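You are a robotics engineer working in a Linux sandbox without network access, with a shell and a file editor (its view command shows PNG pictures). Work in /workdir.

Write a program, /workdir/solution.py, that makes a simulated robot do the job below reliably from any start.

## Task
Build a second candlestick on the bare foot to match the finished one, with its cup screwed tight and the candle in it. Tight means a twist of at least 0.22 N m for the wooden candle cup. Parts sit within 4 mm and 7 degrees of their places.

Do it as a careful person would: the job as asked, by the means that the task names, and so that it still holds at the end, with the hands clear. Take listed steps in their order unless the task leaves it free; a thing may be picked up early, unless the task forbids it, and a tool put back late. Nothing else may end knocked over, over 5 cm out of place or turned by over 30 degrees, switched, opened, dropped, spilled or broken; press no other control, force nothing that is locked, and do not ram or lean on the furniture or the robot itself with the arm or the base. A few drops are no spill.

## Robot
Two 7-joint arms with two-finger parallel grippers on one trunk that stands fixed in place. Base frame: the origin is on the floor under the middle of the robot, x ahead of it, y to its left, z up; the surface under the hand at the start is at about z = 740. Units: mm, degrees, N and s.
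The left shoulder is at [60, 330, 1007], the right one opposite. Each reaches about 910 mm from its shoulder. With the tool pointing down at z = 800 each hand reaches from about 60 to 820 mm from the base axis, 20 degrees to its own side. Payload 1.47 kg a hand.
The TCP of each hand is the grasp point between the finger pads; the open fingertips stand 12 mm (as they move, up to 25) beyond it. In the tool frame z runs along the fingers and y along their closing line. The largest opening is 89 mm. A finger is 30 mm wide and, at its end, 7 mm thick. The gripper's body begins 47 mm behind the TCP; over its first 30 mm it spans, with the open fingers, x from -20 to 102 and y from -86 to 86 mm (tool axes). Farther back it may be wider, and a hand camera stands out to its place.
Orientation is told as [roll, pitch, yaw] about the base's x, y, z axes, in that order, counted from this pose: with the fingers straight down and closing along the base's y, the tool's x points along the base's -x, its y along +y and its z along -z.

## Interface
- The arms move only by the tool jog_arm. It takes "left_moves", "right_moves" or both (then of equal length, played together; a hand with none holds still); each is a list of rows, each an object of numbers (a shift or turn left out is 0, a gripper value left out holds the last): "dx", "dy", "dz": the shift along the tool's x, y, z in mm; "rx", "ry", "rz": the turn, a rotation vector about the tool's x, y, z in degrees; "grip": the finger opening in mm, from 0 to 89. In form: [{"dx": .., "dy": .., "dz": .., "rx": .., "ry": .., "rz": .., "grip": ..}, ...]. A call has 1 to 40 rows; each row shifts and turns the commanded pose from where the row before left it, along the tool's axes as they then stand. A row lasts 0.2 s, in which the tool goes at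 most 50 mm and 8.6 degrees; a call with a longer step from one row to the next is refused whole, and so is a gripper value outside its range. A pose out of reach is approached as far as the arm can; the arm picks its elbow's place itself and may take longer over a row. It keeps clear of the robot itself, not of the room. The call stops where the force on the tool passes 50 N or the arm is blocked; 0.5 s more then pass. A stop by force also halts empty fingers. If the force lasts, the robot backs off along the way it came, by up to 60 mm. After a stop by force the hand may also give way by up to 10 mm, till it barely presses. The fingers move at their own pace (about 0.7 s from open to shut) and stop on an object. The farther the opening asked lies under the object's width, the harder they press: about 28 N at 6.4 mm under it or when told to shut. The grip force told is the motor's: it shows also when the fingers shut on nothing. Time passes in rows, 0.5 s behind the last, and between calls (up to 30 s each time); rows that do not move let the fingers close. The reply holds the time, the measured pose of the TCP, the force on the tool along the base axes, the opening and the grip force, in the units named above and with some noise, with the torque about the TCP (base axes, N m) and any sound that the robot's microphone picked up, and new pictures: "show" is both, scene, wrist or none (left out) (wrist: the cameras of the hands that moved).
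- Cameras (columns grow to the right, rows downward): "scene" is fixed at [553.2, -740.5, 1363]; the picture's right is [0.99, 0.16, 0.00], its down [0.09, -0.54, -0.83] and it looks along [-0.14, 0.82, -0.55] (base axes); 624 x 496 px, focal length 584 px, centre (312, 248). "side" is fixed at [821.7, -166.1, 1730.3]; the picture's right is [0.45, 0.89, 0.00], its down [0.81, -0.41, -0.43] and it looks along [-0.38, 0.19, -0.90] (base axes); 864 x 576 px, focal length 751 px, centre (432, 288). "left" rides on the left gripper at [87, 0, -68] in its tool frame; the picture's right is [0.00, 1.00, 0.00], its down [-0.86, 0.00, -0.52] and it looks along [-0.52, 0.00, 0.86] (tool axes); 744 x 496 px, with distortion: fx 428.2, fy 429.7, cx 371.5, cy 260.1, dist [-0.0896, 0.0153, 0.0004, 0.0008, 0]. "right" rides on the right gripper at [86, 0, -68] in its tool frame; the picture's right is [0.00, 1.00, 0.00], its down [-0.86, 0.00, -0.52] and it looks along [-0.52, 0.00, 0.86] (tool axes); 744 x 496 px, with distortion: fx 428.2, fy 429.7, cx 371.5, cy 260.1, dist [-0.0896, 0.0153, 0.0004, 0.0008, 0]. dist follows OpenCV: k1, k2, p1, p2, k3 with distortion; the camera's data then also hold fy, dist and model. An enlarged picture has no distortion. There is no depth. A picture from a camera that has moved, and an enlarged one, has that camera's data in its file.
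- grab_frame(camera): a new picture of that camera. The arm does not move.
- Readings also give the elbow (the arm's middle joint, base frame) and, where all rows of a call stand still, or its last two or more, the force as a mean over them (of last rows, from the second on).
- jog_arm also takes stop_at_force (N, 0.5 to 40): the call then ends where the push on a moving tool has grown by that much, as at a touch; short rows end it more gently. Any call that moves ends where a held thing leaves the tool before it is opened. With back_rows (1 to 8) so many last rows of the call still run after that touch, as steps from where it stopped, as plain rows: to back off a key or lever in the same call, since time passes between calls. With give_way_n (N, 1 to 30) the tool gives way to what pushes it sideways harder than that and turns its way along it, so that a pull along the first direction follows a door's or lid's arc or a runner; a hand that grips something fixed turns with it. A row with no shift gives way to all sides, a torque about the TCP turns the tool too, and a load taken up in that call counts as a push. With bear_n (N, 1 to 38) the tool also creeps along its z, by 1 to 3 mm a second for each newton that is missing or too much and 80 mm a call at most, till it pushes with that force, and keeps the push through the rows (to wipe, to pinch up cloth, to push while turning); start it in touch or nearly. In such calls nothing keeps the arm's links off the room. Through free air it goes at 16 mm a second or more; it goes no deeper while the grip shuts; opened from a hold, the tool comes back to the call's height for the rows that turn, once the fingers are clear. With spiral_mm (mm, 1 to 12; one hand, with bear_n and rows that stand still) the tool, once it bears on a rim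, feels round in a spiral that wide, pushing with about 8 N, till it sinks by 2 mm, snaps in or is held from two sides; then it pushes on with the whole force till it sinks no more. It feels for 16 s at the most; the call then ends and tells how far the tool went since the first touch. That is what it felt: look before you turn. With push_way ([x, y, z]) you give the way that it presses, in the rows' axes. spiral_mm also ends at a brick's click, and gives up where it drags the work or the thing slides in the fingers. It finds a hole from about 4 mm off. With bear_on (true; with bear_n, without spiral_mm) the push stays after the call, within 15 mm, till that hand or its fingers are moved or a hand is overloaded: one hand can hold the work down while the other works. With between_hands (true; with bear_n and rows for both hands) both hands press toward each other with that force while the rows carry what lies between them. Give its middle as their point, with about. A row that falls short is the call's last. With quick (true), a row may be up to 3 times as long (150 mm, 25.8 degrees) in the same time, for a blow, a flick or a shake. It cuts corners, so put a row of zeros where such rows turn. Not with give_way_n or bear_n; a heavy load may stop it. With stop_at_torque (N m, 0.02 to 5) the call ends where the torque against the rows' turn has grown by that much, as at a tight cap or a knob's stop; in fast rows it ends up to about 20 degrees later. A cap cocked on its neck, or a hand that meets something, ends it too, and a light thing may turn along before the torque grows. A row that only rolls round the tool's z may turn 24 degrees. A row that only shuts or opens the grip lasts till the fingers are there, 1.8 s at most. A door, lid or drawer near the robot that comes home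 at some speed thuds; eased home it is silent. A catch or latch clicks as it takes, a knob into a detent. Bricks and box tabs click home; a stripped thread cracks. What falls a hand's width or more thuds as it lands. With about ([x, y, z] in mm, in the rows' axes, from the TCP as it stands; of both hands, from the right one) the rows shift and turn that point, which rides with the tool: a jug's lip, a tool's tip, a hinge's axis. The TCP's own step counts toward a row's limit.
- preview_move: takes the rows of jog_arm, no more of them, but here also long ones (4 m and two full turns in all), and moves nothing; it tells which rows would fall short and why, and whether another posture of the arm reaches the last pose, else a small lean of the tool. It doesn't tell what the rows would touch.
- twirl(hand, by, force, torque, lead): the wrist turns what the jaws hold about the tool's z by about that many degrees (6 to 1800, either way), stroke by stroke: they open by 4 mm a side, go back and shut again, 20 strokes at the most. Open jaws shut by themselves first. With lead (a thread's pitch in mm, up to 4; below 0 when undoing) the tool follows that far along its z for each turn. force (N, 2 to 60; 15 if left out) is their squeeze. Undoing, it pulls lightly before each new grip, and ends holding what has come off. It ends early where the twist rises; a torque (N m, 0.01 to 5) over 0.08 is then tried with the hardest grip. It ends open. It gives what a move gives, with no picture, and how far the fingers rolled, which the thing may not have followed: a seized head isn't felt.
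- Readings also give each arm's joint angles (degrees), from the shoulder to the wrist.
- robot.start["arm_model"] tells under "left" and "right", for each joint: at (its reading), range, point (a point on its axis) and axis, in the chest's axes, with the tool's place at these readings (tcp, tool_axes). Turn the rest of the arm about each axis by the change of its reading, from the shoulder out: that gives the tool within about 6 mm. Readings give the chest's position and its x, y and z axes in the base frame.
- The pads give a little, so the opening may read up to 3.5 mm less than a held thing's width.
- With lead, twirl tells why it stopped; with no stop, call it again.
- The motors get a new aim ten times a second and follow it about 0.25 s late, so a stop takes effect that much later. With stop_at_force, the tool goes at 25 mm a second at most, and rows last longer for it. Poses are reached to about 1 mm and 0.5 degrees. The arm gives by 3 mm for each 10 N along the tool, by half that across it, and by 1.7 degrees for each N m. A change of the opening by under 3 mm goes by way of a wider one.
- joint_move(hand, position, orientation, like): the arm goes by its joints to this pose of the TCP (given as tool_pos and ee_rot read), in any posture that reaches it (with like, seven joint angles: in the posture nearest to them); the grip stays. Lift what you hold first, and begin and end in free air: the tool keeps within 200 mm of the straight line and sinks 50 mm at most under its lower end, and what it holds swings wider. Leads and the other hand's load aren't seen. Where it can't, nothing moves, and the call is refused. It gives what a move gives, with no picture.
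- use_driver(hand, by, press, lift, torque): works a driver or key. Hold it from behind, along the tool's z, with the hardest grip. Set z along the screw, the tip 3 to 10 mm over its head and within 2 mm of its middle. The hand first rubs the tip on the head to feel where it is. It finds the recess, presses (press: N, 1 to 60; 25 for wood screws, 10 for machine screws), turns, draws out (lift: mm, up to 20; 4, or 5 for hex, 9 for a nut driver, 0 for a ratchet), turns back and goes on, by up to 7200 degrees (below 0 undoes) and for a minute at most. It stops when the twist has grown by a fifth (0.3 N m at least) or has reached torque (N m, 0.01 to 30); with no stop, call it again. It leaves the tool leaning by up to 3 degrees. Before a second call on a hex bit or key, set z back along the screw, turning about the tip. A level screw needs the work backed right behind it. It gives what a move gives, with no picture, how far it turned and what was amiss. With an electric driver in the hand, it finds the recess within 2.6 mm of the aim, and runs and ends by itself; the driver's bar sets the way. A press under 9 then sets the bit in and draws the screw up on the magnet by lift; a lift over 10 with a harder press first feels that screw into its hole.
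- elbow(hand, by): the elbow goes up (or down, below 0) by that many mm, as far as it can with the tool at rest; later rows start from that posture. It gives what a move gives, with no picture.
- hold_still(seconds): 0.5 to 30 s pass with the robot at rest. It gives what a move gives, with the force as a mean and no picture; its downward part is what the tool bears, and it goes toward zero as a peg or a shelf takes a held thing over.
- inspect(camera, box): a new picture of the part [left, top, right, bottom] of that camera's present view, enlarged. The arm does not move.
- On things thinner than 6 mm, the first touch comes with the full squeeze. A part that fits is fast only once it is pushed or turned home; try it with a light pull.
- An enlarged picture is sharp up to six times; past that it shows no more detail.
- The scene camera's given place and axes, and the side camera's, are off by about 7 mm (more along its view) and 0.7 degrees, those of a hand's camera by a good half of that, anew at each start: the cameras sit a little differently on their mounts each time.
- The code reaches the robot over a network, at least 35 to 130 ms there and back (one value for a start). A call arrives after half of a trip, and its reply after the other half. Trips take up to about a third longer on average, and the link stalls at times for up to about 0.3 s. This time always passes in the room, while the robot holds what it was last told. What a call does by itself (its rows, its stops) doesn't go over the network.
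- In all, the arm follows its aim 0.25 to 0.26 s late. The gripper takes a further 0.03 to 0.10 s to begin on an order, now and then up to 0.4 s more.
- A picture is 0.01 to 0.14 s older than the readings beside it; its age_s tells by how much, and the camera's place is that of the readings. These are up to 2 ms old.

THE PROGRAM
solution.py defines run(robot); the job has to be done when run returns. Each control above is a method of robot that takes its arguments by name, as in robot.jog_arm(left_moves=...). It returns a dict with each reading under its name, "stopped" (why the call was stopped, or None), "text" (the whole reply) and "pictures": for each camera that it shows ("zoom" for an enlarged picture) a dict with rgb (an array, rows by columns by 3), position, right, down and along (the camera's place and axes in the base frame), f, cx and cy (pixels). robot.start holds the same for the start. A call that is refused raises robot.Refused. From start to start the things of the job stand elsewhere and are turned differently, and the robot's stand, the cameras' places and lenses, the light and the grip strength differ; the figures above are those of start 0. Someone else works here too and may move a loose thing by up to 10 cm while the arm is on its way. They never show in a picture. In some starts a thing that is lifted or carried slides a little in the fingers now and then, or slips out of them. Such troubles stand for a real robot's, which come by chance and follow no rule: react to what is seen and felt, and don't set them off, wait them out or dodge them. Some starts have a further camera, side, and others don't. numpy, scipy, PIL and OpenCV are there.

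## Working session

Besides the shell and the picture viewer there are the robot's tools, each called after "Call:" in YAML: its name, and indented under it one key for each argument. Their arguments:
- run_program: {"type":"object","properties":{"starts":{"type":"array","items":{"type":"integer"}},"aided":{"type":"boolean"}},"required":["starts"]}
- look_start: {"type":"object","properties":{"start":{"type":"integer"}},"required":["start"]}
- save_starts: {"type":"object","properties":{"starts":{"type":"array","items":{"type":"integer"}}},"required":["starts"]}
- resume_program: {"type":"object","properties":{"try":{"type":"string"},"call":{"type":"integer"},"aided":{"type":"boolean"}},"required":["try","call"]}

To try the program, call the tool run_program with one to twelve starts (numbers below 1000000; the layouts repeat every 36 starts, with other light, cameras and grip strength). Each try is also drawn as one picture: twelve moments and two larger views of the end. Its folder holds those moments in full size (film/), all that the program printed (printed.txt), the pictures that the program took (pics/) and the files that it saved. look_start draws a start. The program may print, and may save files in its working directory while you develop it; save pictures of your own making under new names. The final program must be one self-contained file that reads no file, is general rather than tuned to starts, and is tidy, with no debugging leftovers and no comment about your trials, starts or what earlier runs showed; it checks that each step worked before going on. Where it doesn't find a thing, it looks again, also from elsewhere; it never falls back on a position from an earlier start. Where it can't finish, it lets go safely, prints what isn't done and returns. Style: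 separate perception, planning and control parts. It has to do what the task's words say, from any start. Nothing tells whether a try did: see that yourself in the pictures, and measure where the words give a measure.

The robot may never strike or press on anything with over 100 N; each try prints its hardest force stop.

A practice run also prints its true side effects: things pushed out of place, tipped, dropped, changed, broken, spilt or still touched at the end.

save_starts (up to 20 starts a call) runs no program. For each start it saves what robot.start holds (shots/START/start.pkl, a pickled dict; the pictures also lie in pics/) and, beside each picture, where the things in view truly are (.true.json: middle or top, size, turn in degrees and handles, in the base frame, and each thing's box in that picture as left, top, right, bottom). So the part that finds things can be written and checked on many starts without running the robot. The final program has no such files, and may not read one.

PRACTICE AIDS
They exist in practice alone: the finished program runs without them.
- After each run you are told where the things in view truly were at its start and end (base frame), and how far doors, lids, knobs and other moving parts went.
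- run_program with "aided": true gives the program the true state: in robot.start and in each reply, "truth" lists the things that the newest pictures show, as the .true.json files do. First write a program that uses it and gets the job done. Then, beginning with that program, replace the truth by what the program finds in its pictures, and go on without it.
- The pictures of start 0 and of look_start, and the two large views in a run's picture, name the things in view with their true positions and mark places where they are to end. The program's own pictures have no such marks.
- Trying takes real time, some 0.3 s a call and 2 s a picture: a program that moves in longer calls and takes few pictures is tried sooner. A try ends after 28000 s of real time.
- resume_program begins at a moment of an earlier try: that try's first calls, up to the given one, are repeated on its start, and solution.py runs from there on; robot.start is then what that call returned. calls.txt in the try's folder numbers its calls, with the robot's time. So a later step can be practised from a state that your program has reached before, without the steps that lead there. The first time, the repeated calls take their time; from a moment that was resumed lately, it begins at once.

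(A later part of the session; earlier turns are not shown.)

Call:
run_program:
  starts: [2020,2021,2022,2023,2024,2025,2026,2027,2028,2029,2030,2031]

```text
start 2020: the program ran to its end; ended at 804 s after 475 calls; force stops 0; side effects: none; picture: runs/030_start2020/film.png
truly, at the start (base frame, mm): candlestick foot middle [671.0, 6.0, 840.0], turned -3.0 degrees; boxwood ring middle [763.0, 251.0, 748.0], turned 15.0 degrees; turned bell middle [550.0, 197.0, 750.0], turned -70.0 degrees; long twist middle [485.0, 314.0, 771.0], turned 75.0 degrees; wooden bead middle [453.0, 424.0, 753.0], turned 92.0 degrees; short twist middle [467.0, 200.0, 759.0], turned 82.0 degrees; wooden collar middle [420.0, 129.0, 746.0], turned -77.0 degrees; small pillar candle middle [559.0, -141.0, 777.0], turned 15.0 degrees; wooden candle cup middle [447.0, -1.0, 756.0], turned 71.0 degrees
truly, at the end (base frame, mm): candlestick foot middle [668.0, 74.0, 840.0], turned -6.0 degrees; boxwood ring middle [667.0, 75.0, 762.0], turned -9.0 degrees; turned bell middle [667.0, 74.0, 780.0], turned -14.0 degrees; long twist middle [668.0, 75.0, 821.0], turned 39.0 degrees; wooden bead middle [667.0, 74.0, 865.0], turned 67.0 degrees; short twist middle [668.0, 75.0, 897.0], turned 57.0 degrees; wooden collar middle [668.0, 74.0, 922.0], turned -93.0 degrees; small pillar candle middle [668.0, 74.0, 984.0], turned 35.0 degrees; wooden candle cup middle [668.0, 74.0, 944.0], turned 123.0 degrees
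Setback: the foot is not where it was.

start 2021: the program ran to its end; ended at 596 s after 390 calls; force stops 0; side effects: none; picture: runs/030_start2021/film.png
truly, at the start (base frame, mm): candlestick foot middle [575.0, 144.0, 840.0], turned 7.0 degrees; boxwood ring middle [650.0, 302.0, 748.0], turned -67.0 degrees; turned bell middle [635.0, -268.0, 750.0], turned 112.0 degrees; long twist middle [542.0, 272.0, 771.0], turned -23.0 degrees; wooden bead middle [720.0, -10.0, 753.0], turned 7.0 degrees; short twist middle [460.0, -102.0, 759.0], turned 69.0 degrees; wooden collar middle [545.0, -82.0, 746.0], turned 130.0 degrees; small pillar candle middle [407.0, -214.0, 777.0], turned 67.0 degrees; wooden candle cup middle [569.0, 17.0, 756.0], turned -177.0 degrees; finished candlestick middle [848.0, -50.0, 881.0], turned -90.0 degrees; wood stain tin middle [918.0, -290.0, 799.0], turned -70.0 degrees
truly, at the end (base frame, mm): candlestick foot middle [585.0, 151.0, 840.0], turned -7.0 degrees; boxwood ring middle [588.0, 150.0, 762.0], turned -103.0 degrees; turned bell middle [585.0, 151.0, 780.0], turned 137.0 degrees; long twist middle [586.0, 150.0, 821.0], turned -57.0 degrees; wooden bead middle [585.0, 151.0, 865.0], turned 10.0 degrees; short twist middle [585.0, 150.0, 897.0], turned 94.0 degrees; wooden collar middle [585.0, 151.0, 922.0], turned 144.0 degrees; small pillar candle middle [585.0, 151.0, 984.0], turned 127.0 degrees; wooden candle cup middle [585.0, 151.0, 944.0], turned 155.0 degrees

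start 2022: the program ran to its end; ended at 593 s after 383 calls; force stops 0; side effects: none; picture: runs/030_start2022/film.png
truly, at the start (base frame, mm): candlestick foot middle [547.0, -3.0, 840.0], turned 174.0 degrees; boxwood ring middle [539.0, 218.0, 748.0], turned 58.0 degrees; turned bell middle [430.0, 14.0, 750.0], turned -121.0 degrees; long twist middle [690.0, 47.0, 771.0], turned 173.0 degrees; wooden bead middle [731.0, 341.0, 753.0], turned -24.0 degrees; short twist middle [644.0, -138.0, 759.0], turned -69.0 degrees; wooden collar middle [808.0, 76.0, 746.0], turned 165.0 degrees; small pillar candle middle [528.0, -236.0, 777.0], turned 164.0 degrees; wooden candle cup middle [467.0, -149.0, 756.0], turned 1.0 degrees
truly, at the end (base frame, mm): candlestick foot middle [549.0, -1.0, 840.0], turned 162.0 degrees; boxwood ring middle [549.0, -3.0, 762.0], turned 27.0 degrees; turned bell middle [549.0, -1.0, 780.0], turned -140.0 degrees; long twist middle [549.0, -2.0, 821.0], turned 143.0 degrees; wooden bead middle [549.0, -2.0, 865.0], turned -75.0 degrees; short twist middle [550.0, -1.0, 897.0], turned -61.0 degrees; wooden collar middle [550.0, -1.0, 922.0], turned 110.0 degrees; small pillar candle middle [549.0, -1.0, 984.0], turned -165.0 degrees; wooden candle cup middle [549.0, -1.0, 944.0], turned 18.0 degrees

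start 2023: the program ran to its end; ended at 822 s after 541 calls; force stops 0; side effects: none; picture: runs/030_start2023/film.png
truly, at the start (base frame, mm): candlestick foot middle [558.0, -84.0, 840.0], turned 89.0 degrees; boxwood ring middle [746.0, 77.0, 748.0], turned 114.0 degrees; turned bell middle [610.0, -345.0, 750.0], turned -106.0 degrees; long twist middle [652.0, 219.0, 771.0], turned 174.0 degrees; wooden bead middle [425.0, 3.0, 753.0], turned 149.0 degrees; short twist middle [646.0, -226.0, 759.0], turned -131.0 degrees; wooden collar middle [559.0, 51.0, 746.0], turned -49.0 degrees; small pillar candle middle [446.0, -313.0, 777.0], turned -160.0 degrees; wooden candle cup middle [767.0, -316.0, 756.0], turned 143.0 degrees
truly, at the end (base frame, mm): candlestick foot middle [559.0, -81.0, 840.0], turned 84.0 degrees; boxwood ring middle [559.0, -83.0, 762.0], turned 87.0 degrees; turned bell middle [560.0, -80.0, 780.0], turned -64.0 degrees; long twist middle [559.0, -81.0, 821.0], turned 142.0 degrees; wooden bead middle [560.0, -81.0, 865.0], turned 123.0 degrees; short twist middle [560.0, -81.0, 897.0], turned -117.0 degrees; wooden collar middle [559.0, -81.0, 922.0], turned -73.0 degrees; small pillar candle middle [559.0, -81.0, 984.0], turned -126.0 degrees; wooden candle cup middle [559.0, -81.0, 944.0], turned -177.0 degrees
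Setback: the cup is not where it was.
Setback: the candle slipped out of the left hand.

start 2024: the program ran to its end; ended at 717 s after 455 calls; force stops 0; side effects: none; picture: runs/030_start2024/film.png
truly, at the start (base frame, mm): candlestick foot middle [654.0, -34.0, 840.0], turned 107.0 degrees; boxwood ring middle [501.0, 82.0, 748.0], turned -172.0 degrees; turned bell middle [583.0, -317.0, 750.0], turned -140.0 degrees; long twist middle [707.0, 128.0, 771.0], turned -134.0 degrees; wooden bead middle [733.0, -171.0, 753.0], turned 163.0 degrees; short twist middle [456.0, -88.0, 759.0], turned 82.0 degrees; wooden collar middle [607.0, 135.0, 746.0], turned -117.0 degrees; small pillar candle middle [750.0, -283.0, 777.0], turned -174.0 degrees; wooden candle cup middle [522.0, -176.0, 756.0], turned -116.0 degrees
truly, at the end (base frame, mm): candlestick foot middle [652.0, -28.0, 840.0], turned 104.0 degrees; boxwood ring middle [651.0, -27.0, 762.0], turned 152.0 degrees; turned bell middle [652.0, -28.0, 780.0], turned -124.0 degrees; long twist middle [652.0, -28.0, 821.0], turned -147.0 degrees; wooden bead middle [652.0, -28.0, 865.0], turned 157.0 degrees; short twist middle [652.0, -27.0, 897.0], turned 87.0 degrees; wooden collar middle [652.0, -27.0, 922.0], turned -141.0 degrees; small pillar candle middle [652.0, -27.0, 984.0], turned -144.0 degrees; wooden candle cup middle [652.0, -28.0, 944.0], turned -155.0 degrees
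Setback: the ring is not where it was.

start 2025: the program ran to its end; ended at 695 s after 443 calls; force stops 0; side effects: none; picture: runs/030_start2025/film.png
truly, at the start (base frame, mm): candlestick foot middle [613.0, -12.0, 840.0], turned 21.0 degrees; boxwood ring middle [832.0, 1.0, 748.0], turned 34.0 degrees; turned bell middle [405.0, 2.0, 750.0], turned -172.0 degrees; long twist middle [861.0, 117.0, 771.0], turned -81.0 degrees; wooden bead middle [670.0, 265.0, 753.0], turned 73.0 degrees; short twist middle [511.0, 88.0, 759.0], turned 66.0 degrees; wooden collar middle [675.0, 140.0, 746.0], turned -126.0 degrees; small pillar candle middle [406.0, -165.0, 777.0], turned -60.0 degrees; wooden candle cup middle [635.0, -248.0, 756.0], turned -46.0 degrees; finished candlestick middle [776.0, -210.0, 881.0], turned -135.0 degrees; wood stain tin middle [656.0, -430.0, 799.0], turned -115.0 degrees
truly, at the end (base frame, mm): candlestick foot middle [613.0, -9.0, 840.0], turned 24.0 degrees; boxwood ring middle [612.0, -9.0, 762.0], turned 68.0 degrees; turned bell middle [612.0, -9.0, 780.0], turned -168.0 degrees; long twist middle [613.0, -10.0, 821.0], turned -129.0 degrees; wooden bead middle [613.0, -10.0, 865.0], turned 81.0 degrees; short twist middle [613.0, -9.0, 897.0], turned 58.0 degrees; wooden collar middle [613.0, -9.0, 922.0], turned -144.0 degrees; small pillar candle middle [612.0, -9.0, 984.0], turned -30.0 degrees; wooden candle cup middle [613.0, -9.0, 944.0], turned -27.0 degrees; wood stain tin middle [656.0, -430.0, 799.0], turned -115.0 degrees
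Setback: the bead is not where it was.

start 2026: the program ran to its end; ended at 607 s after 385 calls; force stops 0; side effects: none; picture: runs/030_start2026/film.png
truly, at the start (base frame, mm): candlestick foot middle [494.0, 98.0, 840.0], turned 91.0 degrees; boxwood ring middle [510.0, -46.0, 748.0], turned 8.0 degrees; turned bell middle [683.0, -5.0, 750.0], turned 140.0 degrees; long twist middle [401.0, 265.0, 771.0], turned 119.0 degrees; wooden bead middle [561.0, 263.0, 753.0], turned -106.0 degrees; short twist middle [622.0, 117.0, 759.0], turned 167.0 degrees; wooden collar middle [592.0, 347.0, 746.0], turned -66.0 degrees; small pillar candle middle [675.0, -219.0, 777.0], turned 42.0 degrees; wooden candle cup middle [644.0, -103.0, 756.0], turned -7.0 degrees; finished candlestick middle [848.0, 0.0, 881.0], turned -90.0 degrees
truly, at the end (base frame, mm): candlestick foot middle [497.0, 100.0, 840.0], turned 87.0 degrees; boxwood ring middle [496.0, 99.0, 762.0], turned 18.0 degrees; turned bell middle [498.0, 100.0, 780.0], turned 147.0 degrees; long twist middle [498.0, 101.0, 821.0], turned 105.0 degrees; wooden bead middle [497.0, 101.0, 865.0], turned -130.0 degrees; short twist middle [497.0, 101.0, 897.0], turned 166.0 degrees; wooden collar middle [498.0, 101.0, 922.0], turned -102.0 degrees; small pillar candle middle [497.0, 100.0, 984.0], turned 85.0 degrees; wooden candle cup middle [497.0, 100.0, 944.0], turned -35.0 degrees

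start 2027: the program ran to its end; ended at 718 s after 446 calls; force stops 0; side effects: none; picture: runs/030_start2027/film.png
truly, at the start (base frame, mm): candlestick foot middle [624.0, 29.0, 840.0], turned 120.0 degrees; boxwood ring middle [673.0, 244.0, 748.0], turned -39.0 degrees; turned bell middle [549.0, -229.0, 750.0], turned 101.0 degrees; long twist middle [435.0, 84.0, 771.0], turned -81.0 degrees; wooden bead middle [456.0, 195.0, 753.0], turned -88.0 degrees; short twist middle [478.0, -5.0, 759.0], turned 129.0 degrees; wooden collar middle [760.0, 373.0, 746.0], turned -54.0 degrees; small pillar candle middle [472.0, -102.0, 777.0], turned -111.0 degrees; wooden candle cup middle [639.0, -214.0, 756.0], turned 7.0 degrees
truly, at the end (base frame, mm): candlestick foot middle [626.0, 29.0, 840.0], turned 111.0 degrees; boxwood ring middle [627.0, 30.0, 762.0], turned -68.0 degrees; turned bell middle [626.0, 29.0, 780.0], turned 84.0 degrees; long twist middle [626.0, 28.0, 821.0], turned -99.0 degrees; wooden bead middle [626.0, 29.0, 865.0], turned -116.0 degrees; short twist middle [627.0, 29.0, 897.0], turned 134.0 degrees; wooden collar middle [626.0, 28.0, 922.0], turned -107.0 degrees; small pillar candle middle [626.0, 29.0, 984.0], turned -91.0 degrees; wooden candle cup middle [626.0, 29.0, 944.0], turned 43.0 degrees
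Setback: the bell is not where it was.

start 2028: the program ran to its end; ended at 862 s after 558 calls; force stops 0; side effects: none; picture: runs/030_start2028/film.png
truly, at the start (base frame, mm): candlestick foot middle [699.0, -74.0, 840.0], turned -85.0 degrees; boxwood ring middle [833.0, 217.0, 748.0], turned -53.0 degrees; turned bell middle [599.0, -204.0, 750.0], turned 127.0 degrees; long twist middle [578.0, 53.0, 771.0], turned 60.0 degrees; wooden bead middle [715.0, 238.0, 753.0], turned 5.0 degrees; short twist middle [803.0, -7.0, 759.0], turned -92.0 degrees; wooden collar middle [680.0, 47.0, 746.0], turned -131.0 degrees; small pillar candle middle [770.0, -199.0, 777.0], turned 108.0 degrees; wooden candle cup middle [758.0, -297.0, 756.0], turned 122.0 degrees
truly, at the end (base frame, mm): candlestick foot middle [687.0, -77.0, 840.0], turned -106.0 degrees; boxwood ring middle [688.0, -77.0, 762.0], turned -103.0 degrees; turned bell middle [687.0, -78.0, 780.0], turned 101.0 degrees; long twist middle [688.0, -77.0, 821.0], turned 24.0 degrees; wooden bead middle [687.0, -78.0, 865.0], turned -36.0 degrees; short twist middle [688.0, -78.0, 897.0], turned -135.0 degrees; wooden collar middle [688.0, -78.0, 922.0], turned -171.0 degrees; small pillar candle middle [687.0, -77.0, 984.0], turned 118.0 degrees; wooden candle cup middle [687.0, -77.0, 944.0], turned 108.0 degrees
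Setback: the bell is not where it was.
Setback: the bell slipped out of the right hand.

start 2029: the program ran to its end; ended at 777 s after 467 calls; force stops 0; side effects: none; picture: runs/030_start2029/film.png
truly, at the start (base frame, mm): candlestick foot middle [621.0, -32.0, 840.0], turned -96.0 degrees; boxwood ring middle [849.0, 17.0, 748.0], turned 156.0 degrees; turned bell middle [505.0, -40.0, 750.0], turned -88.0 degrees; long twist middle [625.0, 178.0, 771.0], turned 28.0 degrees; wooden bead middle [579.0, 270.0, 753.0], turned 21.0 degrees; short twist middle [535.0, 100.0, 759.0], turned 48.0 degrees; wooden collar middle [722.0, 218.0, 746.0], turned 142.0 degrees; small pillar candle middle [643.0, -386.0, 777.0], turned -11.0 degrees; wooden candle cup middle [716.0, -202.0, 756.0], turned 158.0 degrees
truly, at the end (base frame, mm): candlestick foot middle [625.0, -30.0, 840.0], turned -102.0 degrees; boxwood ring middle [626.0, -32.0, 762.0], turned 108.0 degrees; turned bell middle [625.0, -30.0, 780.0], turned -94.0 degrees; long twist middle [625.0, -30.0, 821.0], turned -7.0 degrees; wooden bead middle [625.0, -30.0, 865.0], turned -8.0 degrees; short twist middle [624.0, -30.0, 897.0], turned 33.0 degrees; wooden collar middle [625.0, -30.0, 922.0], turned 105.0 degrees; small pillar candle middle [624.0, -30.0, 984.0], turned 28.0 degrees; wooden candle cup middle [625.0, -30.0, 944.0], turned 127.0 degrees
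Setback: the bead is not where it was.

start 2030: the program ran to its end; ended at 600 s after 379 calls; force stops 0; side effects: none; picture: runs/030_start2030/film.png
truly, at the start (base frame, mm): candlestick foot middle [441.0, 41.0, 840.0], turned -95.0 degrees; boxwood ring middle [679.0, 183.0, 748.0], turned -170.0 degrees; turned bell middle [431.0, -95.0, 750.0], turned -138.0 degrees; long twist middle [443.0, 238.0, 771.0], turned 147.0 degrees; wooden bead middle [616.0, 335.0, 753.0], turned 145.0 degrees; short twist middle [624.0, -13.0, 759.0], turned -21.0 degrees; wooden collar middle [552.0, 94.0, 746.0], turned -103.0 degrees; small pillar candle middle [721.0, -41.0, 777.0], turned -103.0 degrees; wooden candle cup middle [574.0, -247.0, 756.0], turned -141.0 degrees
truly, at the end (base frame, mm): candlestick foot middle [440.0, 44.0, 840.0], turned -99.0 degrees; boxwood ring middle [443.0, 46.0, 762.0], turned 149.0 degrees; turned bell middle [440.0, 44.0, 780.0], turned -120.0 degrees; long twist middle [440.0, 44.0, 821.0], turned 113.0 degrees; wooden bead middle [440.0, 44.0, 865.0], turned 91.0 degrees; short twist middle [439.0, 44.0, 897.0], turned -35.0 degrees; wooden collar middle [440.0, 44.0, 922.0], turned -105.0 degrees; small pillar candle middle [440.0, 44.0, 984.0], turned -72.0 degrees; wooden candle cup middle [440.0, 44.0, 944.0], turned -158.0 degrees

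start 2031: the program ran to its end; ended at 561 s after 359 calls; force stops 0; side effects: none; picture: runs/030_start2031/film.png
truly, at the start (base frame, mm): candlestick foot middle [607.0, -45.0, 840.0], turned -20.0 degrees; boxwood ring middle [781.0, 38.0, 748.0], turned -178.0 degrees; turned bell middle [454.0, -140.0, 750.0], turned 118.0 degrees; long twist middle [784.0, 181.0, 771.0], turned 30.0 degrees; wooden bead middle [648.0, 207.0, 753.0], turned 0.0 degrees; short twist middle [693.0, -173.0, 759.0], turned -85.0 degrees; wooden collar middle [506.0, 186.0, 746.0], turned -101.0 degrees; small pillar candle middle [668.0, -271.0, 777.0], turned -54.0 degrees; wooden candle cup middle [550.0, -220.0, 756.0], turned 115.0 degrees
truly, at the end (base frame, mm): candlestick foot middle [605.0, -42.0, 840.0], turned -24.0 degrees; boxwood ring middle [604.0, -41.0, 762.0], turned 150.0 degrees; turned bell middle [605.0, -41.0, 780.0], turned 133.0 degrees; long twist middle [605.0, -41.0, 821.0], turned -5.0 degrees; wooden bead middle [604.0, -42.0, 865.0], turned -23.0 degrees; short twist middle [605.0, -42.0, 897.0], turned -85.0 degrees; wooden collar middle [604.0, -42.0, 922.0], turned -143.0 degrees; small pillar candle middle [604.0, -42.0, 984.0], turned -37.0 degrees; wooden candle cup middle [605.0, -42.0, 944.0], turned -173.0 degrees
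```

```bash
cd /workdir
cat > ends.py <<'E'
import cv2,numpy as np,glob,sys
ims=[]
for d in sorted(glob.glob(f'/workdir/runs/{sys.argv[1]}_start*')):
    c=cv2.imread(sorted(glob.glob(d+'/film/*.png'))[-1]); c=cv2.resize(c,(400,318),interpolation=cv2.INTER_AREA)
    cv2.putText(c,d.split('start')[1],(5,20),0,0.7,(0,255,255),2); ims.append(c)
ims+=[0*ims[0]]*(-len(ims)%4)
cv2.imwrite('/workdir/my/ends.png',np.vstack([np.hstack(ims[i:i+4]) for i in range(0,len(ims),4)]))
E
python ends.py 030
```

```text
(no output)
```

View /workdir/my/ends.png

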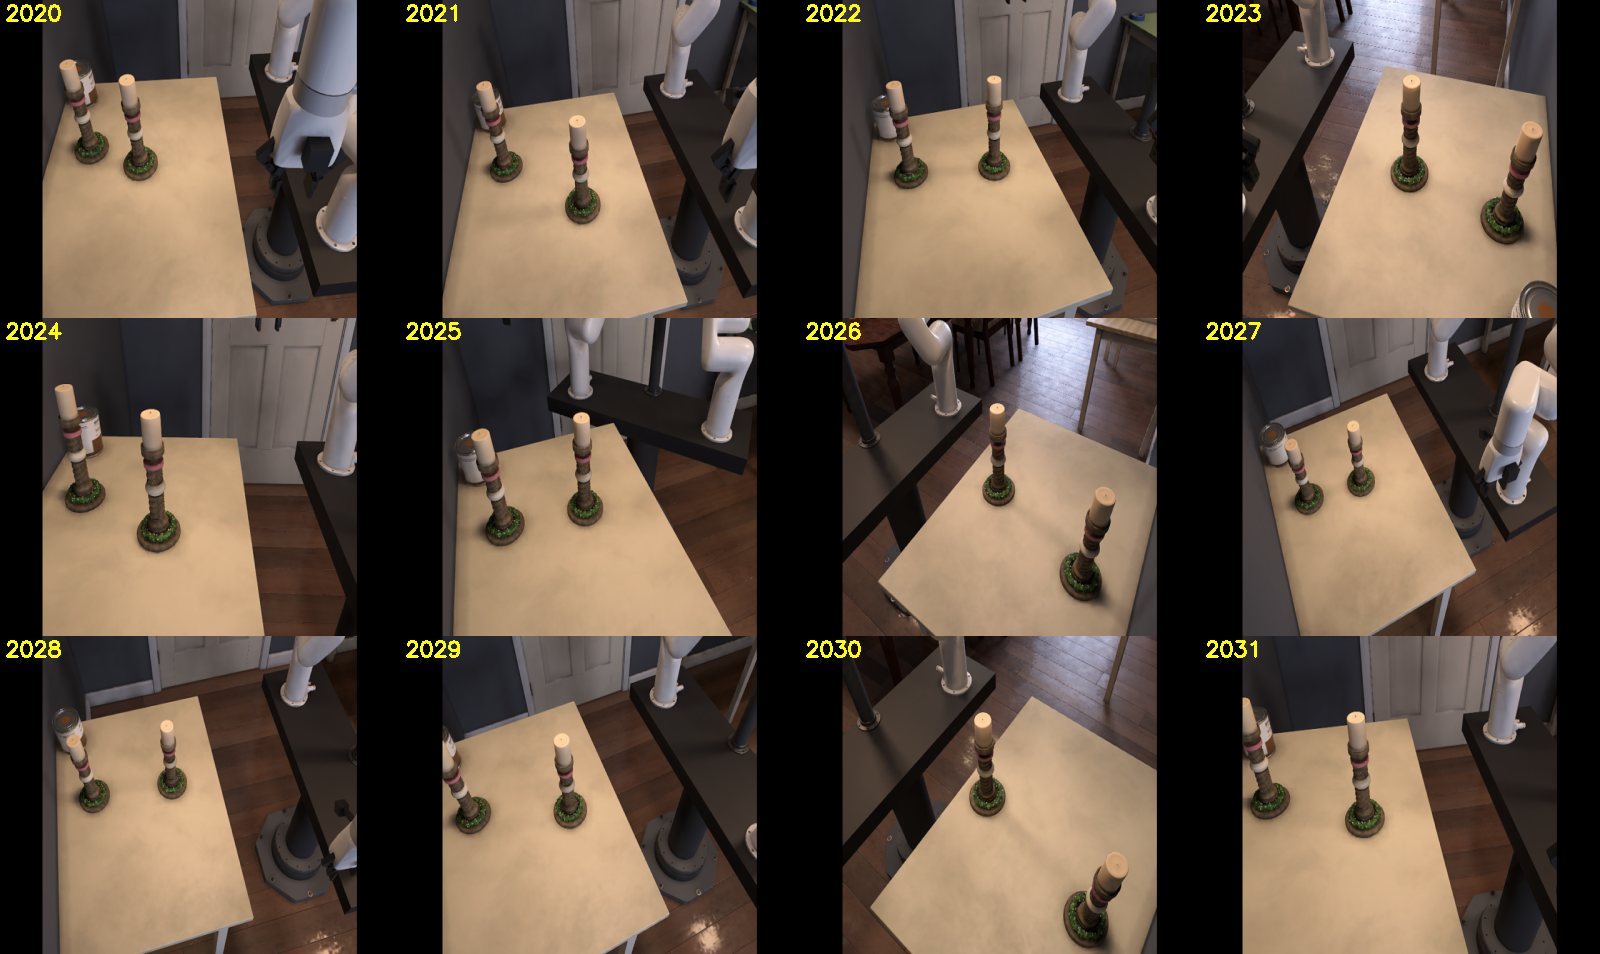

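Call:
run_program:
  starts: [3004,3005,3006,3007,3008,3009,3010,3011,3012,3013,3014,3015]

```text
start 3004: the program ran to its end; ended at 1669 s after 1119 calls; force stops 0; side effects: none; picture: runs/031_start3004/film.png
truly, at the start (base frame, mm): candlestick foot middle [377.0, -51.0, 840.0], turned 5.0 degrees; boxwood ring middle [552.0, -84.0, 748.0], turned 58.0 degrees; turned bell middle [564.0, -278.0, 750.0], turned -106.0 degrees; long twist middle [461.0, 129.0, 771.0], turned 119.0 degrees; wooden bead middle [377.0, 188.0, 753.0], turned -44.0 degrees; short twist middle [551.0, -206.0, 759.0], turned -5.0 degrees; wooden collar middle [737.0, -82.0, 746.0], turned -52.0 degrees; small pillar candle middle [491.0, -377.0, 777.0], turned 174.0 degrees; wooden candle cup middle [400.0, -197.0, 756.0], turned -44.0 degrees; finished candlestick middle [748.0, -250.0, 881.0], turned -90.0 degrees
truly, at the end (base frame, mm): candlestick foot middle [377.0, -52.0, 840.0], turned 5.0 degrees; boxwood ring middle [378.0, -50.0, 762.0], turned 26.0 degrees; turned bell middle [377.0, -52.0, 780.0], turned -58.0 degrees; long twist middle [377.0, -52.0, 821.0], turned 88.0 degrees; wooden bead middle [377.0, -52.0, 865.0], turned -64.0 degrees; short twist middle [377.0, -52.0, 897.0], turned 5.0 degrees; wooden collar middle [305.0, -62.0, 754.0], turned 30.0 degrees; small pillar candle middle [491.0, -377.0, 777.0], turned 174.0 degrees; wooden candle cup middle [400.0, -197.0, 756.0], turned -44.0 degrees
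Setback: the bead is not where it was.
Setback: the collar slipped out of the right hand.
Setback: the collar is not where it was.
Setback: the collar is not where it was.
Setback: no free route for the right arm.
Setback: the collar is not where it was.
Setback: the collar is not where it was.
Setback: no free route for the right arm.
Setback: the collar is not where it was.
Setback: the collar is not where it was.
Setback: no free route for the right arm.
Setback: the collar is not where it was.
Setback: the collar is not where it was.
Setback: the collar is not where it was.
Setback: no free route for the right arm.
Stopping: too many attempts failed. Not done: put the collar on, put the cup on, put the candle on, screw the cup tight.

start 3005: the program ran to its end; ended at 755 s after 480 calls; force stops 0; side effects: none; picture: runs/031_start3005/film.png
truly, at the start (base frame, mm): candlestick foot middle [652.0, 143.0, 840.0], turned 87.0 degrees; boxwood ring middle [813.0, 176.0, 748.0], turned -111.0 degrees; turned bell middle [562.0, -119.0, 750.0], turned -169.0 degrees; long twist middle [741.0, 313.0, 771.0], turned 24.0 degrees; wooden bead middle [600.0, -7.0, 753.0], turned -29.0 degrees; short twist middle [797.0, -184.0, 759.0], turned -58.0 degrees; wooden collar middle [638.0, 306.0, 746.0], turned -110.0 degrees; small pillar candle middle [805.0, 34.0, 777.0], turned -34.0 degrees; wooden candle cup middle [602.0, -231.0, 756.0], turned -48.0 degrees
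truly, at the end (base frame, mm): candlestick foot middle [657.0, 144.0, 840.0], turned 77.0 degrees; boxwood ring middle [658.0, 144.0, 762.0], turned -149.0 degrees; turned bell middle [657.0, 143.0, 780.0], turned -148.0 degrees; long twist middle [657.0, 143.0, 821.0], turned 16.0 degrees; wooden bead middle [657.0, 143.0, 865.0], turned -28.0 degrees; short twist middle [657.0, 143.0, 897.0], turned -37.0 degrees; wooden collar middle [657.0, 144.0, 922.0], turned -129.0 degrees; small pillar candle middle [657.0, 143.0, 984.0], turned -34.0 degrees; wooden candle cup middle [657.0, 144.0, 944.0], turned -20.0 degrees
Setback: the long twist is not where it was.

start 3006: the program ran to its end; ended at 710 s after 465 calls; force stops 0; side effects: none; picture: runs/031_start3006/film.png
truly, at the start (base frame, mm): candlestick foot middle [585.0, 38.0, 840.0], turned -92.0 degrees; boxwood ring middle [735.0, 142.0, 748.0], turned 63.0 degrees; turned bell middle [629.0, -231.0, 750.0], turned -105.0 degrees; long twist middle [435.0, -33.0, 771.0], turned 131.0 degrees; wooden bead middle [547.0, 192.0, 753.0], turned 74.0 degrees; short twist middle [706.0, -76.0, 759.0], turned -37.0 degrees; wooden collar middle [486.0, 271.0, 746.0], turned 161.0 degrees; small pillar candle middle [517.0, -302.0, 777.0], turned -3.0 degrees; wooden candle cup middle [484.0, -119.0, 756.0], turned -158.0 degrees
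truly, at the end (base frame, mm): candlestick foot middle [581.0, 35.0, 840.0], turned -90.0 degrees; boxwood ring middle [582.0, 33.0, 762.0], turned 34.0 degrees; turned bell middle [581.0, 35.0, 780.0], turned -59.0 degrees; long twist middle [581.0, 35.0, 821.0], turned 138.0 degrees; wooden bead middle [581.0, 36.0, 865.0], turned 52.0 degrees; short twist middle [581.0, 36.0, 897.0], turned -20.0 degrees; wooden collar middle [581.0, 35.0, 922.0], turned 149.0 degrees; small pillar candle middle [581.0, 34.0, 984.0], turned -3.0 degrees; wooden candle cup middle [581.0, 35.0, 944.0], turned 177.0 degrees
Setback: the collar is not where it was.

start 3007: the program ran to its end; ended at 543 s after 367 calls; force stops 0; side effects: none; picture: runs/031_start3007/film.png
truly, at the start (base frame, mm): candlestick foot middle [720.0, -298.0, 840.0], turned 116.0 degrees; boxwood ring middle [640.0, 15.0, 748.0], turned -111.0 degrees; turned bell middle [635.0, -147.0, 750.0], turned 178.0 degrees; long twist middle [630.0, 160.0, 771.0], turned 96.0 degrees; wooden bead middle [610.0, 283.0, 753.0], turned -117.0 degrees; short twist middle [747.0, 50.0, 759.0], turned -131.0 degrees; wooden collar middle [499.0, -88.0, 746.0], turned 131.0 degrees; small pillar candle middle [496.0, -305.0, 777.0], turned 142.0 degrees; wooden candle cup middle [447.0, 57.0, 756.0], turned -74.0 degrees
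truly, at the end (base frame, mm): candlestick foot middle [725.0, -300.0, 840.0], turned 105.0 degrees; boxwood ring middle [722.0, -302.0, 762.0], turned -156.0 degrees; turned bell middle [725.0, -300.0, 780.0], turned 148.0 degrees; long twist middle [725.0, -301.0, 821.0], turned 26.0 degrees; wooden bead middle [725.0, -300.0, 865.0], turned 151.0 degrees; short twist middle [725.0, -300.0, 897.0], turned 175.0 degrees; wooden collar middle [725.0, -301.0, 922.0], turned 76.0 degrees; small pillar candle middle [724.0, -301.0, 984.0], turned 162.0 degrees; wooden candle cup middle [725.0, -300.0, 944.0], turned -88.0 degrees

start 3008: the program ran to its end; ended at 598 s after 381 calls; force stops 0; side effects: none; picture: runs/031_start3008/film.png
truly, at the start (base frame, mm): candlestick foot middle [449.0, 46.0, 840.0], turned 75.0 degrees; boxwood ring middle [637.0, 366.0, 748.0], turned 121.0 degrees; turned bell middle [720.0, -195.0, 750.0], turned -76.0 degrees; long twist middle [721.0, 7.0, 771.0], turned 14.0 degrees; wooden bead middle [476.0, -203.0, 753.0], turned -82.0 degrees; short twist middle [639.0, -152.0, 759.0], turned -59.0 degrees; wooden collar middle [749.0, 160.0, 746.0], turned 105.0 degrees; small pillar candle middle [571.0, 110.0, 777.0], turned -55.0 degrees; wooden candle cup middle [610.0, -58.0, 756.0], turned -94.0 degrees
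truly, at the end (base frame, mm): candlestick foot middle [448.0, 51.0, 840.0], turned 69.0 degrees; boxwood ring middle [449.0, 52.0, 762.0], turned 70.0 degrees; turned bell middle [448.0, 52.0, 780.0], turned -38.0 degrees; long twist middle [448.0, 52.0, 821.0], turned 36.0 degrees; wooden bead middle [448.0, 52.0, 865.0], turned -57.0 degrees; short twist middle [448.0, 51.0, 897.0], turned -35.0 degrees; wooden collar middle [448.0, 51.0, 922.0], turned 59.0 degrees; small pillar candle middle [448.0, 51.0, 984.0], turned -75.0 degrees; wooden candle cup middle [448.0, 51.0, 944.0], turned -116.0 degrees

start 3009: the program ran to its end; ended at 707 s after 490 calls; force stops 0; side effects: none; picture: runs/031_start3009/film.png
truly, at the start (base frame, mm): candlestick foot middle [683.0, -80.0, 840.0], turned -17.0 degrees; boxwood ring middle [492.0, 251.0, 748.0], turned -176.0 degrees; turned bell middle [514.0, -175.0, 750.0], turned -100.0 degrees; long twist middle [644.0, 203.0, 771.0], turned 1.0 degrees; wooden bead middle [671.0, 79.0, 753.0], turned 32.0 degrees; short twist middle [502.0, 71.0, 759.0], turned -69.0 degrees; wooden collar middle [443.0, -35.0, 746.0], turned 3.0 degrees; small pillar candle middle [485.0, -307.0, 777.0], turned 105.0 degrees; wooden candle cup middle [656.0, -318.0, 756.0], turned 140.0 degrees
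truly, at the end (base frame, mm): candlestick foot middle [666.0, -87.0, 840.0], turned -33.0 degrees; boxwood ring middle [666.0, -84.0, 762.0], turned 129.0 degrees; turned bell middle [665.0, -87.0, 780.0], turned -103.0 degrees; long twist middle [665.0, -87.0, 821.0], turned -54.0 degrees; wooden bead middle [666.0, -87.0, 865.0], turned -4.0 degrees; short twist middle [666.0, -87.0, 897.0], turned -103.0 degrees; wooden collar middle [666.0, -87.0, 922.0], turned -43.0 degrees; small pillar candle middle [666.0, -87.0, 984.0], turned 126.0 degrees; wooden candle cup middle [666.0, -87.0, 944.0], turned -157.0 degrees
Setback: the cup is not where it was.

start 3010: the program ran to its end; ended at 621 s after 399 calls; force stops 0; side effects: none; picture: runs/031_start3010/film.png
truly, at the start (base frame, mm): candlestick foot middle [737.0, 139.0, 840.0], turned 33.0 degrees; boxwood ring middle [453.0, -7.0, 748.0], turned 178.0 degrees; turned bell middle [729.0, -170.0, 750.0], turned -4.0 degrees; long twist middle [473.0, 101.0, 771.0], turned -65.0 degrees; wooden bead middle [615.0, -32.0, 753.0], turned -40.0 degrees; short twist middle [554.0, -240.0, 759.0], turned 102.0 degrees; wooden collar middle [558.0, 216.0, 746.0], turned 59.0 degrees; small pillar candle middle [739.0, -70.0, 777.0], turned -130.0 degrees; wooden candle cup middle [501.0, -144.0, 756.0], turned -174.0 degrees
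truly, at the end (base frame, mm): candlestick foot middle [701.0, 148.0, 840.0], turned 16.0 degrees; boxwood ring middle [701.0, 146.0, 762.0], turned 177.0 degrees; turned bell middle [701.0, 147.0, 780.0], turned -7.0 degrees; long twist middle [700.0, 147.0, 821.0], turned -44.0 degrees; wooden bead middle [700.0, 148.0, 865.0], turned -31.0 degrees; short twist middle [700.0, 147.0, 897.0], turned 138.0 degrees; wooden collar middle [700.0, 148.0, 922.0], turned 47.0 degrees; small pillar candle middle [701.0, 147.0, 984.0], turned -100.0 degrees; wooden candle cup middle [701.0, 148.0, 944.0], turned -152.0 degrees

start 3011: the program ran to its end; ended at 927 s after 607 calls; force stops 0; side effects: none; picture: runs/031_start3011/film.png
truly, at the start (base frame, mm): candlestick foot middle [642.0, -82.0, 840.0], turned 32.0 degrees; boxwood ring middle [733.0, 176.0, 748.0], turned 7.0 degrees; turned bell middle [430.0, -46.0, 750.0], turned -106.0 degrees; long twist middle [431.0, 84.0, 771.0], turned 158.0 degrees; wooden bead middle [534.0, 50.0, 753.0], turned 115.0 degrees; short twist middle [608.0, -239.0, 759.0], turned 4.0 degrees; wooden collar middle [561.0, 155.0, 746.0], turned 158.0 degrees; small pillar candle middle [736.0, -219.0, 777.0], turned -25.0 degrees; wooden candle cup middle [535.0, -294.0, 756.0], turned -170.0 degrees
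truly, at the end (base frame, mm): candlestick foot middle [641.0, -77.0, 840.0], turned 27.0 degrees; boxwood ring middle [641.0, -78.0, 762.0], turned -16.0 degrees; turned bell middle [642.0, -76.0, 780.0], turned -117.0 degrees; long twist middle [641.0, -77.0, 821.0], turned -98.0 degrees; wooden bead middle [641.0, -76.0, 865.0], turned 91.0 degrees; short twist middle [641.0, -76.0, 897.0], turned 15.0 degrees; wooden collar middle [641.0, -76.0, 922.0], turned 123.0 degrees; small pillar candle middle [641.0, -77.0, 984.0], turned -65.0 degrees; wooden candle cup middle [641.0, -77.0, 944.0], turned 121.0 degrees
Setback: the bell is not where it was.
Setback: the long twist slipped out of the right hand.

start 3012: the program ran to its end; ended at 761 s after 485 calls; force stops 0; side effects: none; picture: runs/031_start3012/film.png
truly, at the start (base frame, mm): candlestick foot middle [611.0, 43.0, 840.0], turned 7.0 degrees; boxwood ring middle [653.0, 342.0, 748.0], turned -112.0 degrees; turned bell middle [574.0, -137.0, 750.0], turned -158.0 degrees; long twist middle [489.0, 206.0, 771.0], turned -115.0 degrees; wooden bead middle [534.0, 333.0, 753.0], turned -26.0 degrees; short twist middle [673.0, 214.0, 759.0], turned -158.0 degrees; wooden collar middle [492.0, 32.0, 746.0], turned 141.0 degrees; small pillar candle middle [707.0, -116.0, 777.0], turned 107.0 degrees; wooden candle cup middle [731.0, 47.0, 756.0], turned -11.0 degrees
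truly, at the end (base frame, mm): candlestick foot middle [620.0, 44.0, 840.0], turned -5.0 degrees; boxwood ring middle [621.0, 44.0, 762.0], turned -141.0 degrees; turned bell middle [621.0, 44.0, 780.0], turned -150.0 degrees; long twist middle [620.0, 44.0, 821.0], turned -145.0 degrees; wooden bead middle [620.0, 44.0, 865.0], turned -56.0 degrees; short twist middle [620.0, 44.0, 897.0], turned -178.0 degrees; wooden collar middle [620.0, 44.0, 922.0], turned 129.0 degrees; small pillar candle middle [620.0, 44.0, 984.0], turned 117.0 degrees; wooden candle cup middle [620.0, 44.0, 944.0], turned 11.0 degrees
Setback: the ring is not where it was.

start 3013: the program ran to its end; ended at 554 s after 371 calls; force stops 0; side effects: none; picture: runs/031_start3013/film.png
truly, at the start (base frame, mm): candlestick foot middle [623.0, -8.0, 840.0], turned 165.0 degrees; boxwood ring middle [689.0, 180.0, 748.0], turned 158.0 degrees; turned bell middle [627.0, -280.0, 750.0], turned -50.0 degrees; long twist middle [492.0, 23.0, 771.0], turned -110.0 degrees; wooden bead middle [521.0, 163.0, 753.0], turned 122.0 degrees; short twist middle [437.0, 140.0, 759.0], turned 94.0 degrees; wooden collar middle [548.0, 285.0, 746.0], turned 15.0 degrees; small pillar candle middle [611.0, -146.0, 777.0], turned 176.0 degrees; wooden candle cup middle [493.0, -96.0, 756.0], turned -142.0 degrees
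truly, at the end (base frame, mm): candlestick foot middle [625.0, -9.0, 840.0], turned 162.0 degrees; boxwood ring middle [625.0, -9.0, 762.0], turned 134.0 degrees; turned bell middle [625.0, -10.0, 780.0], turned -49.0 degrees; long twist middle [624.0, -10.0, 821.0], turned -113.0 degrees; wooden bead middle [624.0, -9.0, 865.0], turned 99.0 degrees; short twist middle [624.0, -10.0, 897.0], turned 70.0 degrees; wooden collar middle [625.0, -9.0, 922.0], turned 13.0 degrees; small pillar candle middle [624.0, -9.0, 984.0], turned -165.0 degrees; wooden candle cup middle [625.0, -9.0, 944.0], turned -121.0 degrees

start 3014: the program ran to its end; ended at 559 s after 366 calls; force stops 0; side effects: none; picture: runs/031_start3014/film.png
truly, at the start (base frame, mm): candlestick foot middle [646.0, 77.0, 840.0], turned -106.0 degrees; boxwood ring middle [769.0, 235.0, 748.0], turned 51.0 degrees; turned bell middle [578.0, -113.0, 750.0], turned -99.0 degrees; long twist middle [826.0, 111.0, 771.0], turned -123.0 degrees; wooden bead middle [443.0, 266.0, 753.0], turned 134.0 degrees; short twist middle [603.0, -187.0, 759.0], turned -50.0 degrees; wooden collar middle [515.0, -26.0, 746.0], turned 167.0 degrees; small pillar candle middle [755.0, -49.0, 777.0], turned 57.0 degrees; wooden candle cup middle [466.0, 148.0, 756.0], turned 98.0 degrees
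truly, at the end (base frame, mm): candlestick foot middle [646.0, 77.0, 840.0], turned -104.0 degrees; boxwood ring middle [645.0, 79.0, 762.0], turned 22.0 degrees; turned bell middle [646.0, 78.0, 780.0], turned -89.0 degrees; long twist middle [646.0, 77.0, 821.0], turned -142.0 degrees; wooden bead middle [646.0, 78.0, 865.0], turned 105.0 degrees; short twist middle [646.0, 78.0, 897.0], turned -9.0 degrees; wooden collar middle [646.0, 77.0, 922.0], turned -173.0 degrees; small pillar candle middle [646.0, 77.0, 984.0], turned 68.0 degrees; wooden candle cup middle [646.0, 77.0, 944.0], turned 164.0 degrees

start 3015: the program ran to its end; ended at 592 s after 379 calls; force stops 0; side effects: none; picture: runs/031_start3015/film.png
truly, at the start (base frame, mm): candlestick foot middle [614.0, -97.0, 840.0], turned 11.0 degrees; boxwood ring middle [574.0, 85.0, 748.0], turned 2.0 degrees; turned bell middle [420.0, -216.0, 750.0], turned 149.0 degrees; long twist middle [475.0, 294.0, 771.0], turned 168.0 degrees; wooden bead middle [414.0, 12.0, 753.0], turned 30.0 degrees; short twist middle [492.0, -5.0, 759.0], turned 100.0 degrees; wooden collar middle [453.0, -93.0, 746.0], turned 35.0 degrees; small pillar candle middle [426.0, -351.0, 777.0], turned -11.0 degrees; wooden candle cup middle [595.0, -228.0, 756.0], turned 83.0 degrees
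truly, at the end (base frame, mm): candlestick foot middle [613.0, -94.0, 840.0], turned 8.0 degrees; boxwood ring middle [612.0, -96.0, 762.0], turned -21.0 degrees; turned bell middle [613.0, -95.0, 780.0], turned 166.0 degrees; long twist middle [613.0, -94.0, 821.0], turned 135.0 degrees; wooden bead middle [613.0, -94.0, 865.0], turned 3.0 degrees; short twist middle [613.0, -94.0, 897.0], turned 76.0 degrees; wooden collar middle [613.0, -94.0, 922.0], turned 51.0 degrees; small pillar candle middle [614.0, -94.0, 984.0], turned 20.0 degrees; wooden candle cup middle [613.0, -94.0, 944.0], turned 113.0 degrees
```

```bash
cd /workdir
ls runs/031_start3004/pics | wc -l; ls runs/031_start3004/pics | grep png | sed -n '40,110p' | tr '\n' ' '; awk '{print $4}' runs/031_start3004/calls.txt | sed -n '330,460p' | uniq -c | awk '{printf "%s*%s ", $2,$1}'
```

```text
432
1101_right.png 1113_right.png 1121_scene.png 1122_side.png 1127_left.png 1131_left.png 1135_left.png 1139_left.png 1143_left.png 1151_right.png 1155_right.png 1159_right.png 1163_right.png 1167_right.png 118_right.png 121_right.png 131_right.png 143_right.png 155_left.png 159_left.png 168_left.png 179_left.png 189_left.png 197_scene.png 198_side.png 203_left.png 207_left.png 212_left.png 216_left.png 220_left.png 229_right.png 233_right.png 237_right.png 242_right.png 246_right.png 257_left.png 260_left.png 272_left.png 281_left.png 293_right.png 297_right.png 305_right.png 316_right.png 325_right.png 328_right.png 343_scene.png 344_side.png 349_left.png 353_left.png 357_left.png 361_left.png 365_left.png 374_right.png 378_right.png 382_right.png 386_right.png 391_right.png 403_right.png 411_scene.png 412_side.png 417_left.png 421_left.png 425_left.png 429_left.png 433_left.png 442_right.png 446_right.png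 450_right.png 454_right.png 458_right.png 472_right.png joint_move*1 jog_arm*1 joint_move*2 hold_still*1 grab_frame*1 joint_move*2 hold_still*1 grab_frame*1 joint_move*2 hold_still*1 grab_frame*1 joint_move*2 hold_still*1 grab_frame*1 joint_move*2 hold_still*1 grab_frame*1 joint_move*3 jog_arm*1 joint_move*4 jog_arm*1 hold_still*1 grab_frame*1 jog_arm*3 joint_move*4 grab_frame*2 jog_arm*1 joint_move*2 hold_still*1 grab_frame*1 joint_move*2 hold_still*1 grab_frame*1 joint_move*2 hold_still*1 grab_frame*1 joint_move*2 hold_still*1 grab_frame*1 joint_move*2 hold_still*1 grab_frame*1 joint_move*3 jog_arm*1 joint_move*2 hold_still*1 grab_frame*1 joint_move*2 hold_still*1 grab_frame*1 joint_move*2 hold_still*1 grab_frame*1 joint_move*2 hold_still*1 grab_frame*1 joint_move*2 hold_still*1 grab_frame*1 joint_move*3 jog_arm*1 joint_move*6 jog_arm*1 hold_still*1 grab_frame*1 jog_arm*3 joint_move*6 grab_frame*2 jog_arm*1 joint_move*2 hold_still*1 grab_frame*1 joint_move*2 hold_still*1 grab_frame*1 joint_move*2 hold_still*1 grab_frame*1 joint_move*2 hold_still*1 grab_frame*1 joint_move*2 hold_still*1 
```

View /workdir/runs/031_start3004/film.png

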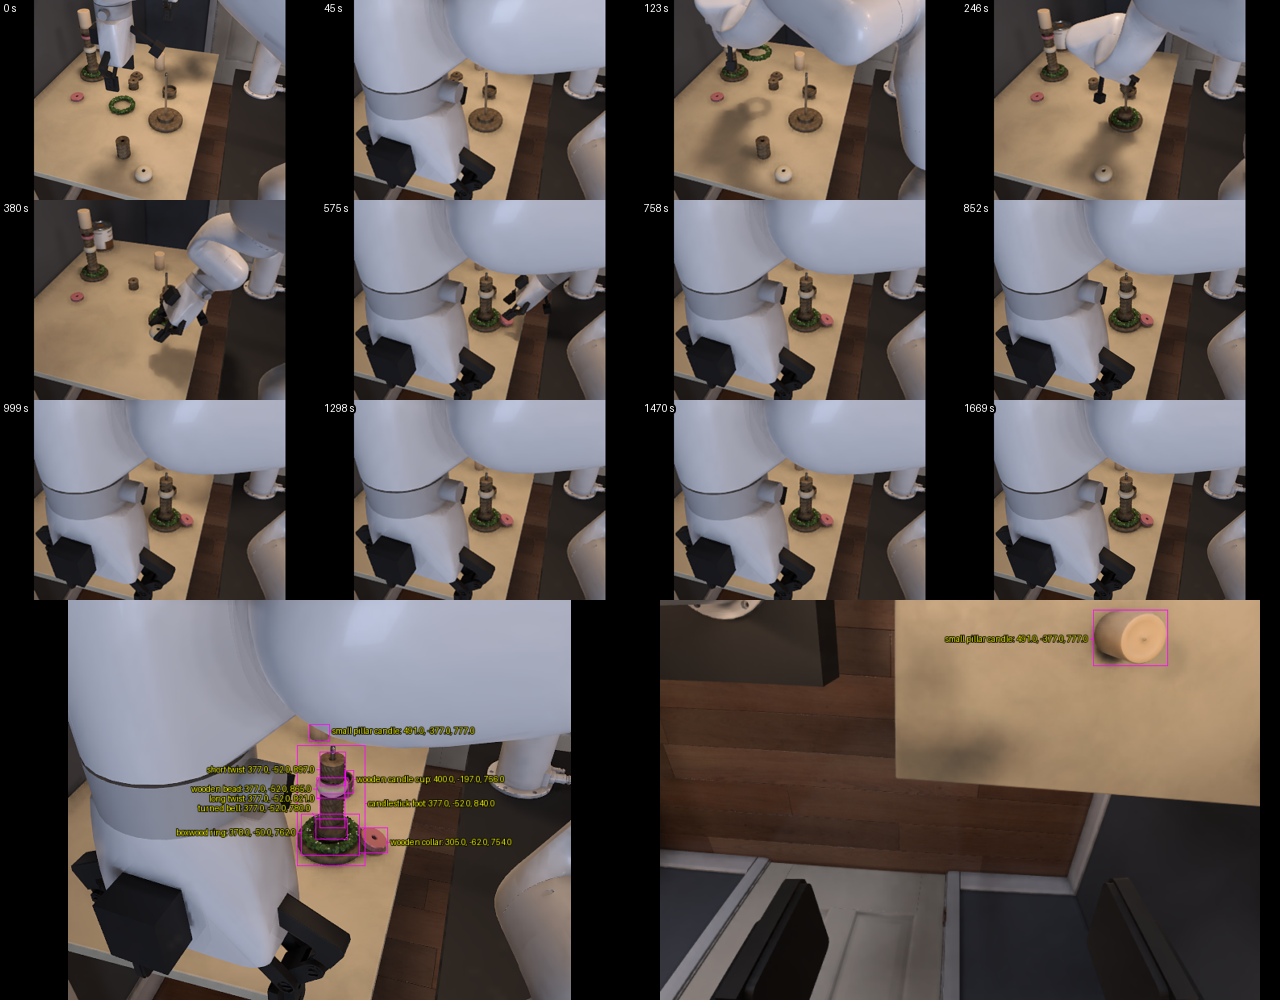

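```bash
cd /workdir && ls runs/031_start3004/pics | grep png | sort -n | tr '\n' ' ' | cut -c1-2600; python - <<'E'
import cv2,numpy as np
d='/workdir/runs/031_start3004/pics/'
ims=[cv2.resize(cv2.imread(d+n),(558,372)) for n in ('328_right.png','343_scene.png','344_side.png','403_right.png','472_right.png','386_right.png')]
cv2.imwrite('/workdir/my/one.png',np.vstack([np.hstack(ims[:3]),np.hstack(ims[3:])]))
E
```

```text
000_left.png 000_right.png 000_scene.png 000_side.png 013_scene.png 014_side.png 019_left.png 024_left.png 029_left.png 034_left.png 038_left.png 048_right.png 053_right.png 058_right.png 063_right.png 067_right.png 080_left.png 084_left.png 093_left.png 105_left.png 118_right.png 121_right.png 131_right.png 143_right.png 155_left.png 159_left.png 168_left.png 179_left.png 189_left.png 197_scene.png 198_side.png 203_left.png 207_left.png 212_left.png 216_left.png 220_left.png 229_right.png 233_right.png 237_right.png 242_right.png 246_right.png 257_left.png 260_left.png 272_left.png 281_left.png 293_right.png 297_right.png 305_right.png 316_right.png 325_right.png 328_right.png 343_scene.png 344_side.png 349_left.png 353_left.png 357_left.png 361_left.png 365_left.png 374_right.png 378_right.png 382_right.png 386_right.png 391_right.png 403_right.png 411_scene.png 412_side.png 417_left.png 421_left.png 425_left.png 429_left.png 433_left.png 442_right.png 446_right.png 450_right.png 454_right.png 458_right.png 472_right.png 482_scene.png 483_side.png 488_left.png 492_left.png 496_left.png 500_left.png 504_left.png 512_right.png 517_right.png 521_right.png 525_right.png 529_right.png 537_scene.png 538_side.png 543_left.png 547_left.png 551_left.png 555_left.png 559_left.png 567_right.png 572_right.png 576_right.png 580_right.png 584_right.png 596_right.png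 604_scene.png 605_side.png 610_left.png 614_left.png 618_left.png 622_left.png 626_left.png 634_right.png 638_right.png 643_right.png 647_right.png 651_right.png 664_right.png 675_scene.png 676_side.png 681_left.png 685_left.png 689_left.png 693_left.png 697_left.png 705_right.png 709_right.png 713_right.png 717_right.png 722_right.png 729_scene.png 730_side.png 735_left.png 739_left.png 743_left.png 747_left.png 751_left.png 759_right.png 763_right.png 767_right.png 771_right.png 775_right.png 787_right.png 795_scene.png 796_side.png 801_left.png 805_left.png 809_left.png 813_left.png 817_left.png 825_right.png 829_right.png 833_right.png 837_right.png 841_right.png 855_right.png 865_scene.png 866_side.png 871_left.png 875_left.png 879_left.png 883_left.png 887_left.png 895_right.png 899_right.png 903_right.png 907_right.png 911_right.png 919_scene.png 920_side.png 925_left.png 929_left.png 933_left.png 937_left.png 941_left.png 949_right.png 953_right.png 957_right.png 961_right.png 965_right.png 977_right.png 985_scene.png 986_side.png 991_left.png 995_left.png 999_left.png 1003_left.png 1007_left.png 1015_right.png 1019_right.png 1023_right.png 1027_right.png 1031_right.png 1045_right.png 1055_scene.
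```

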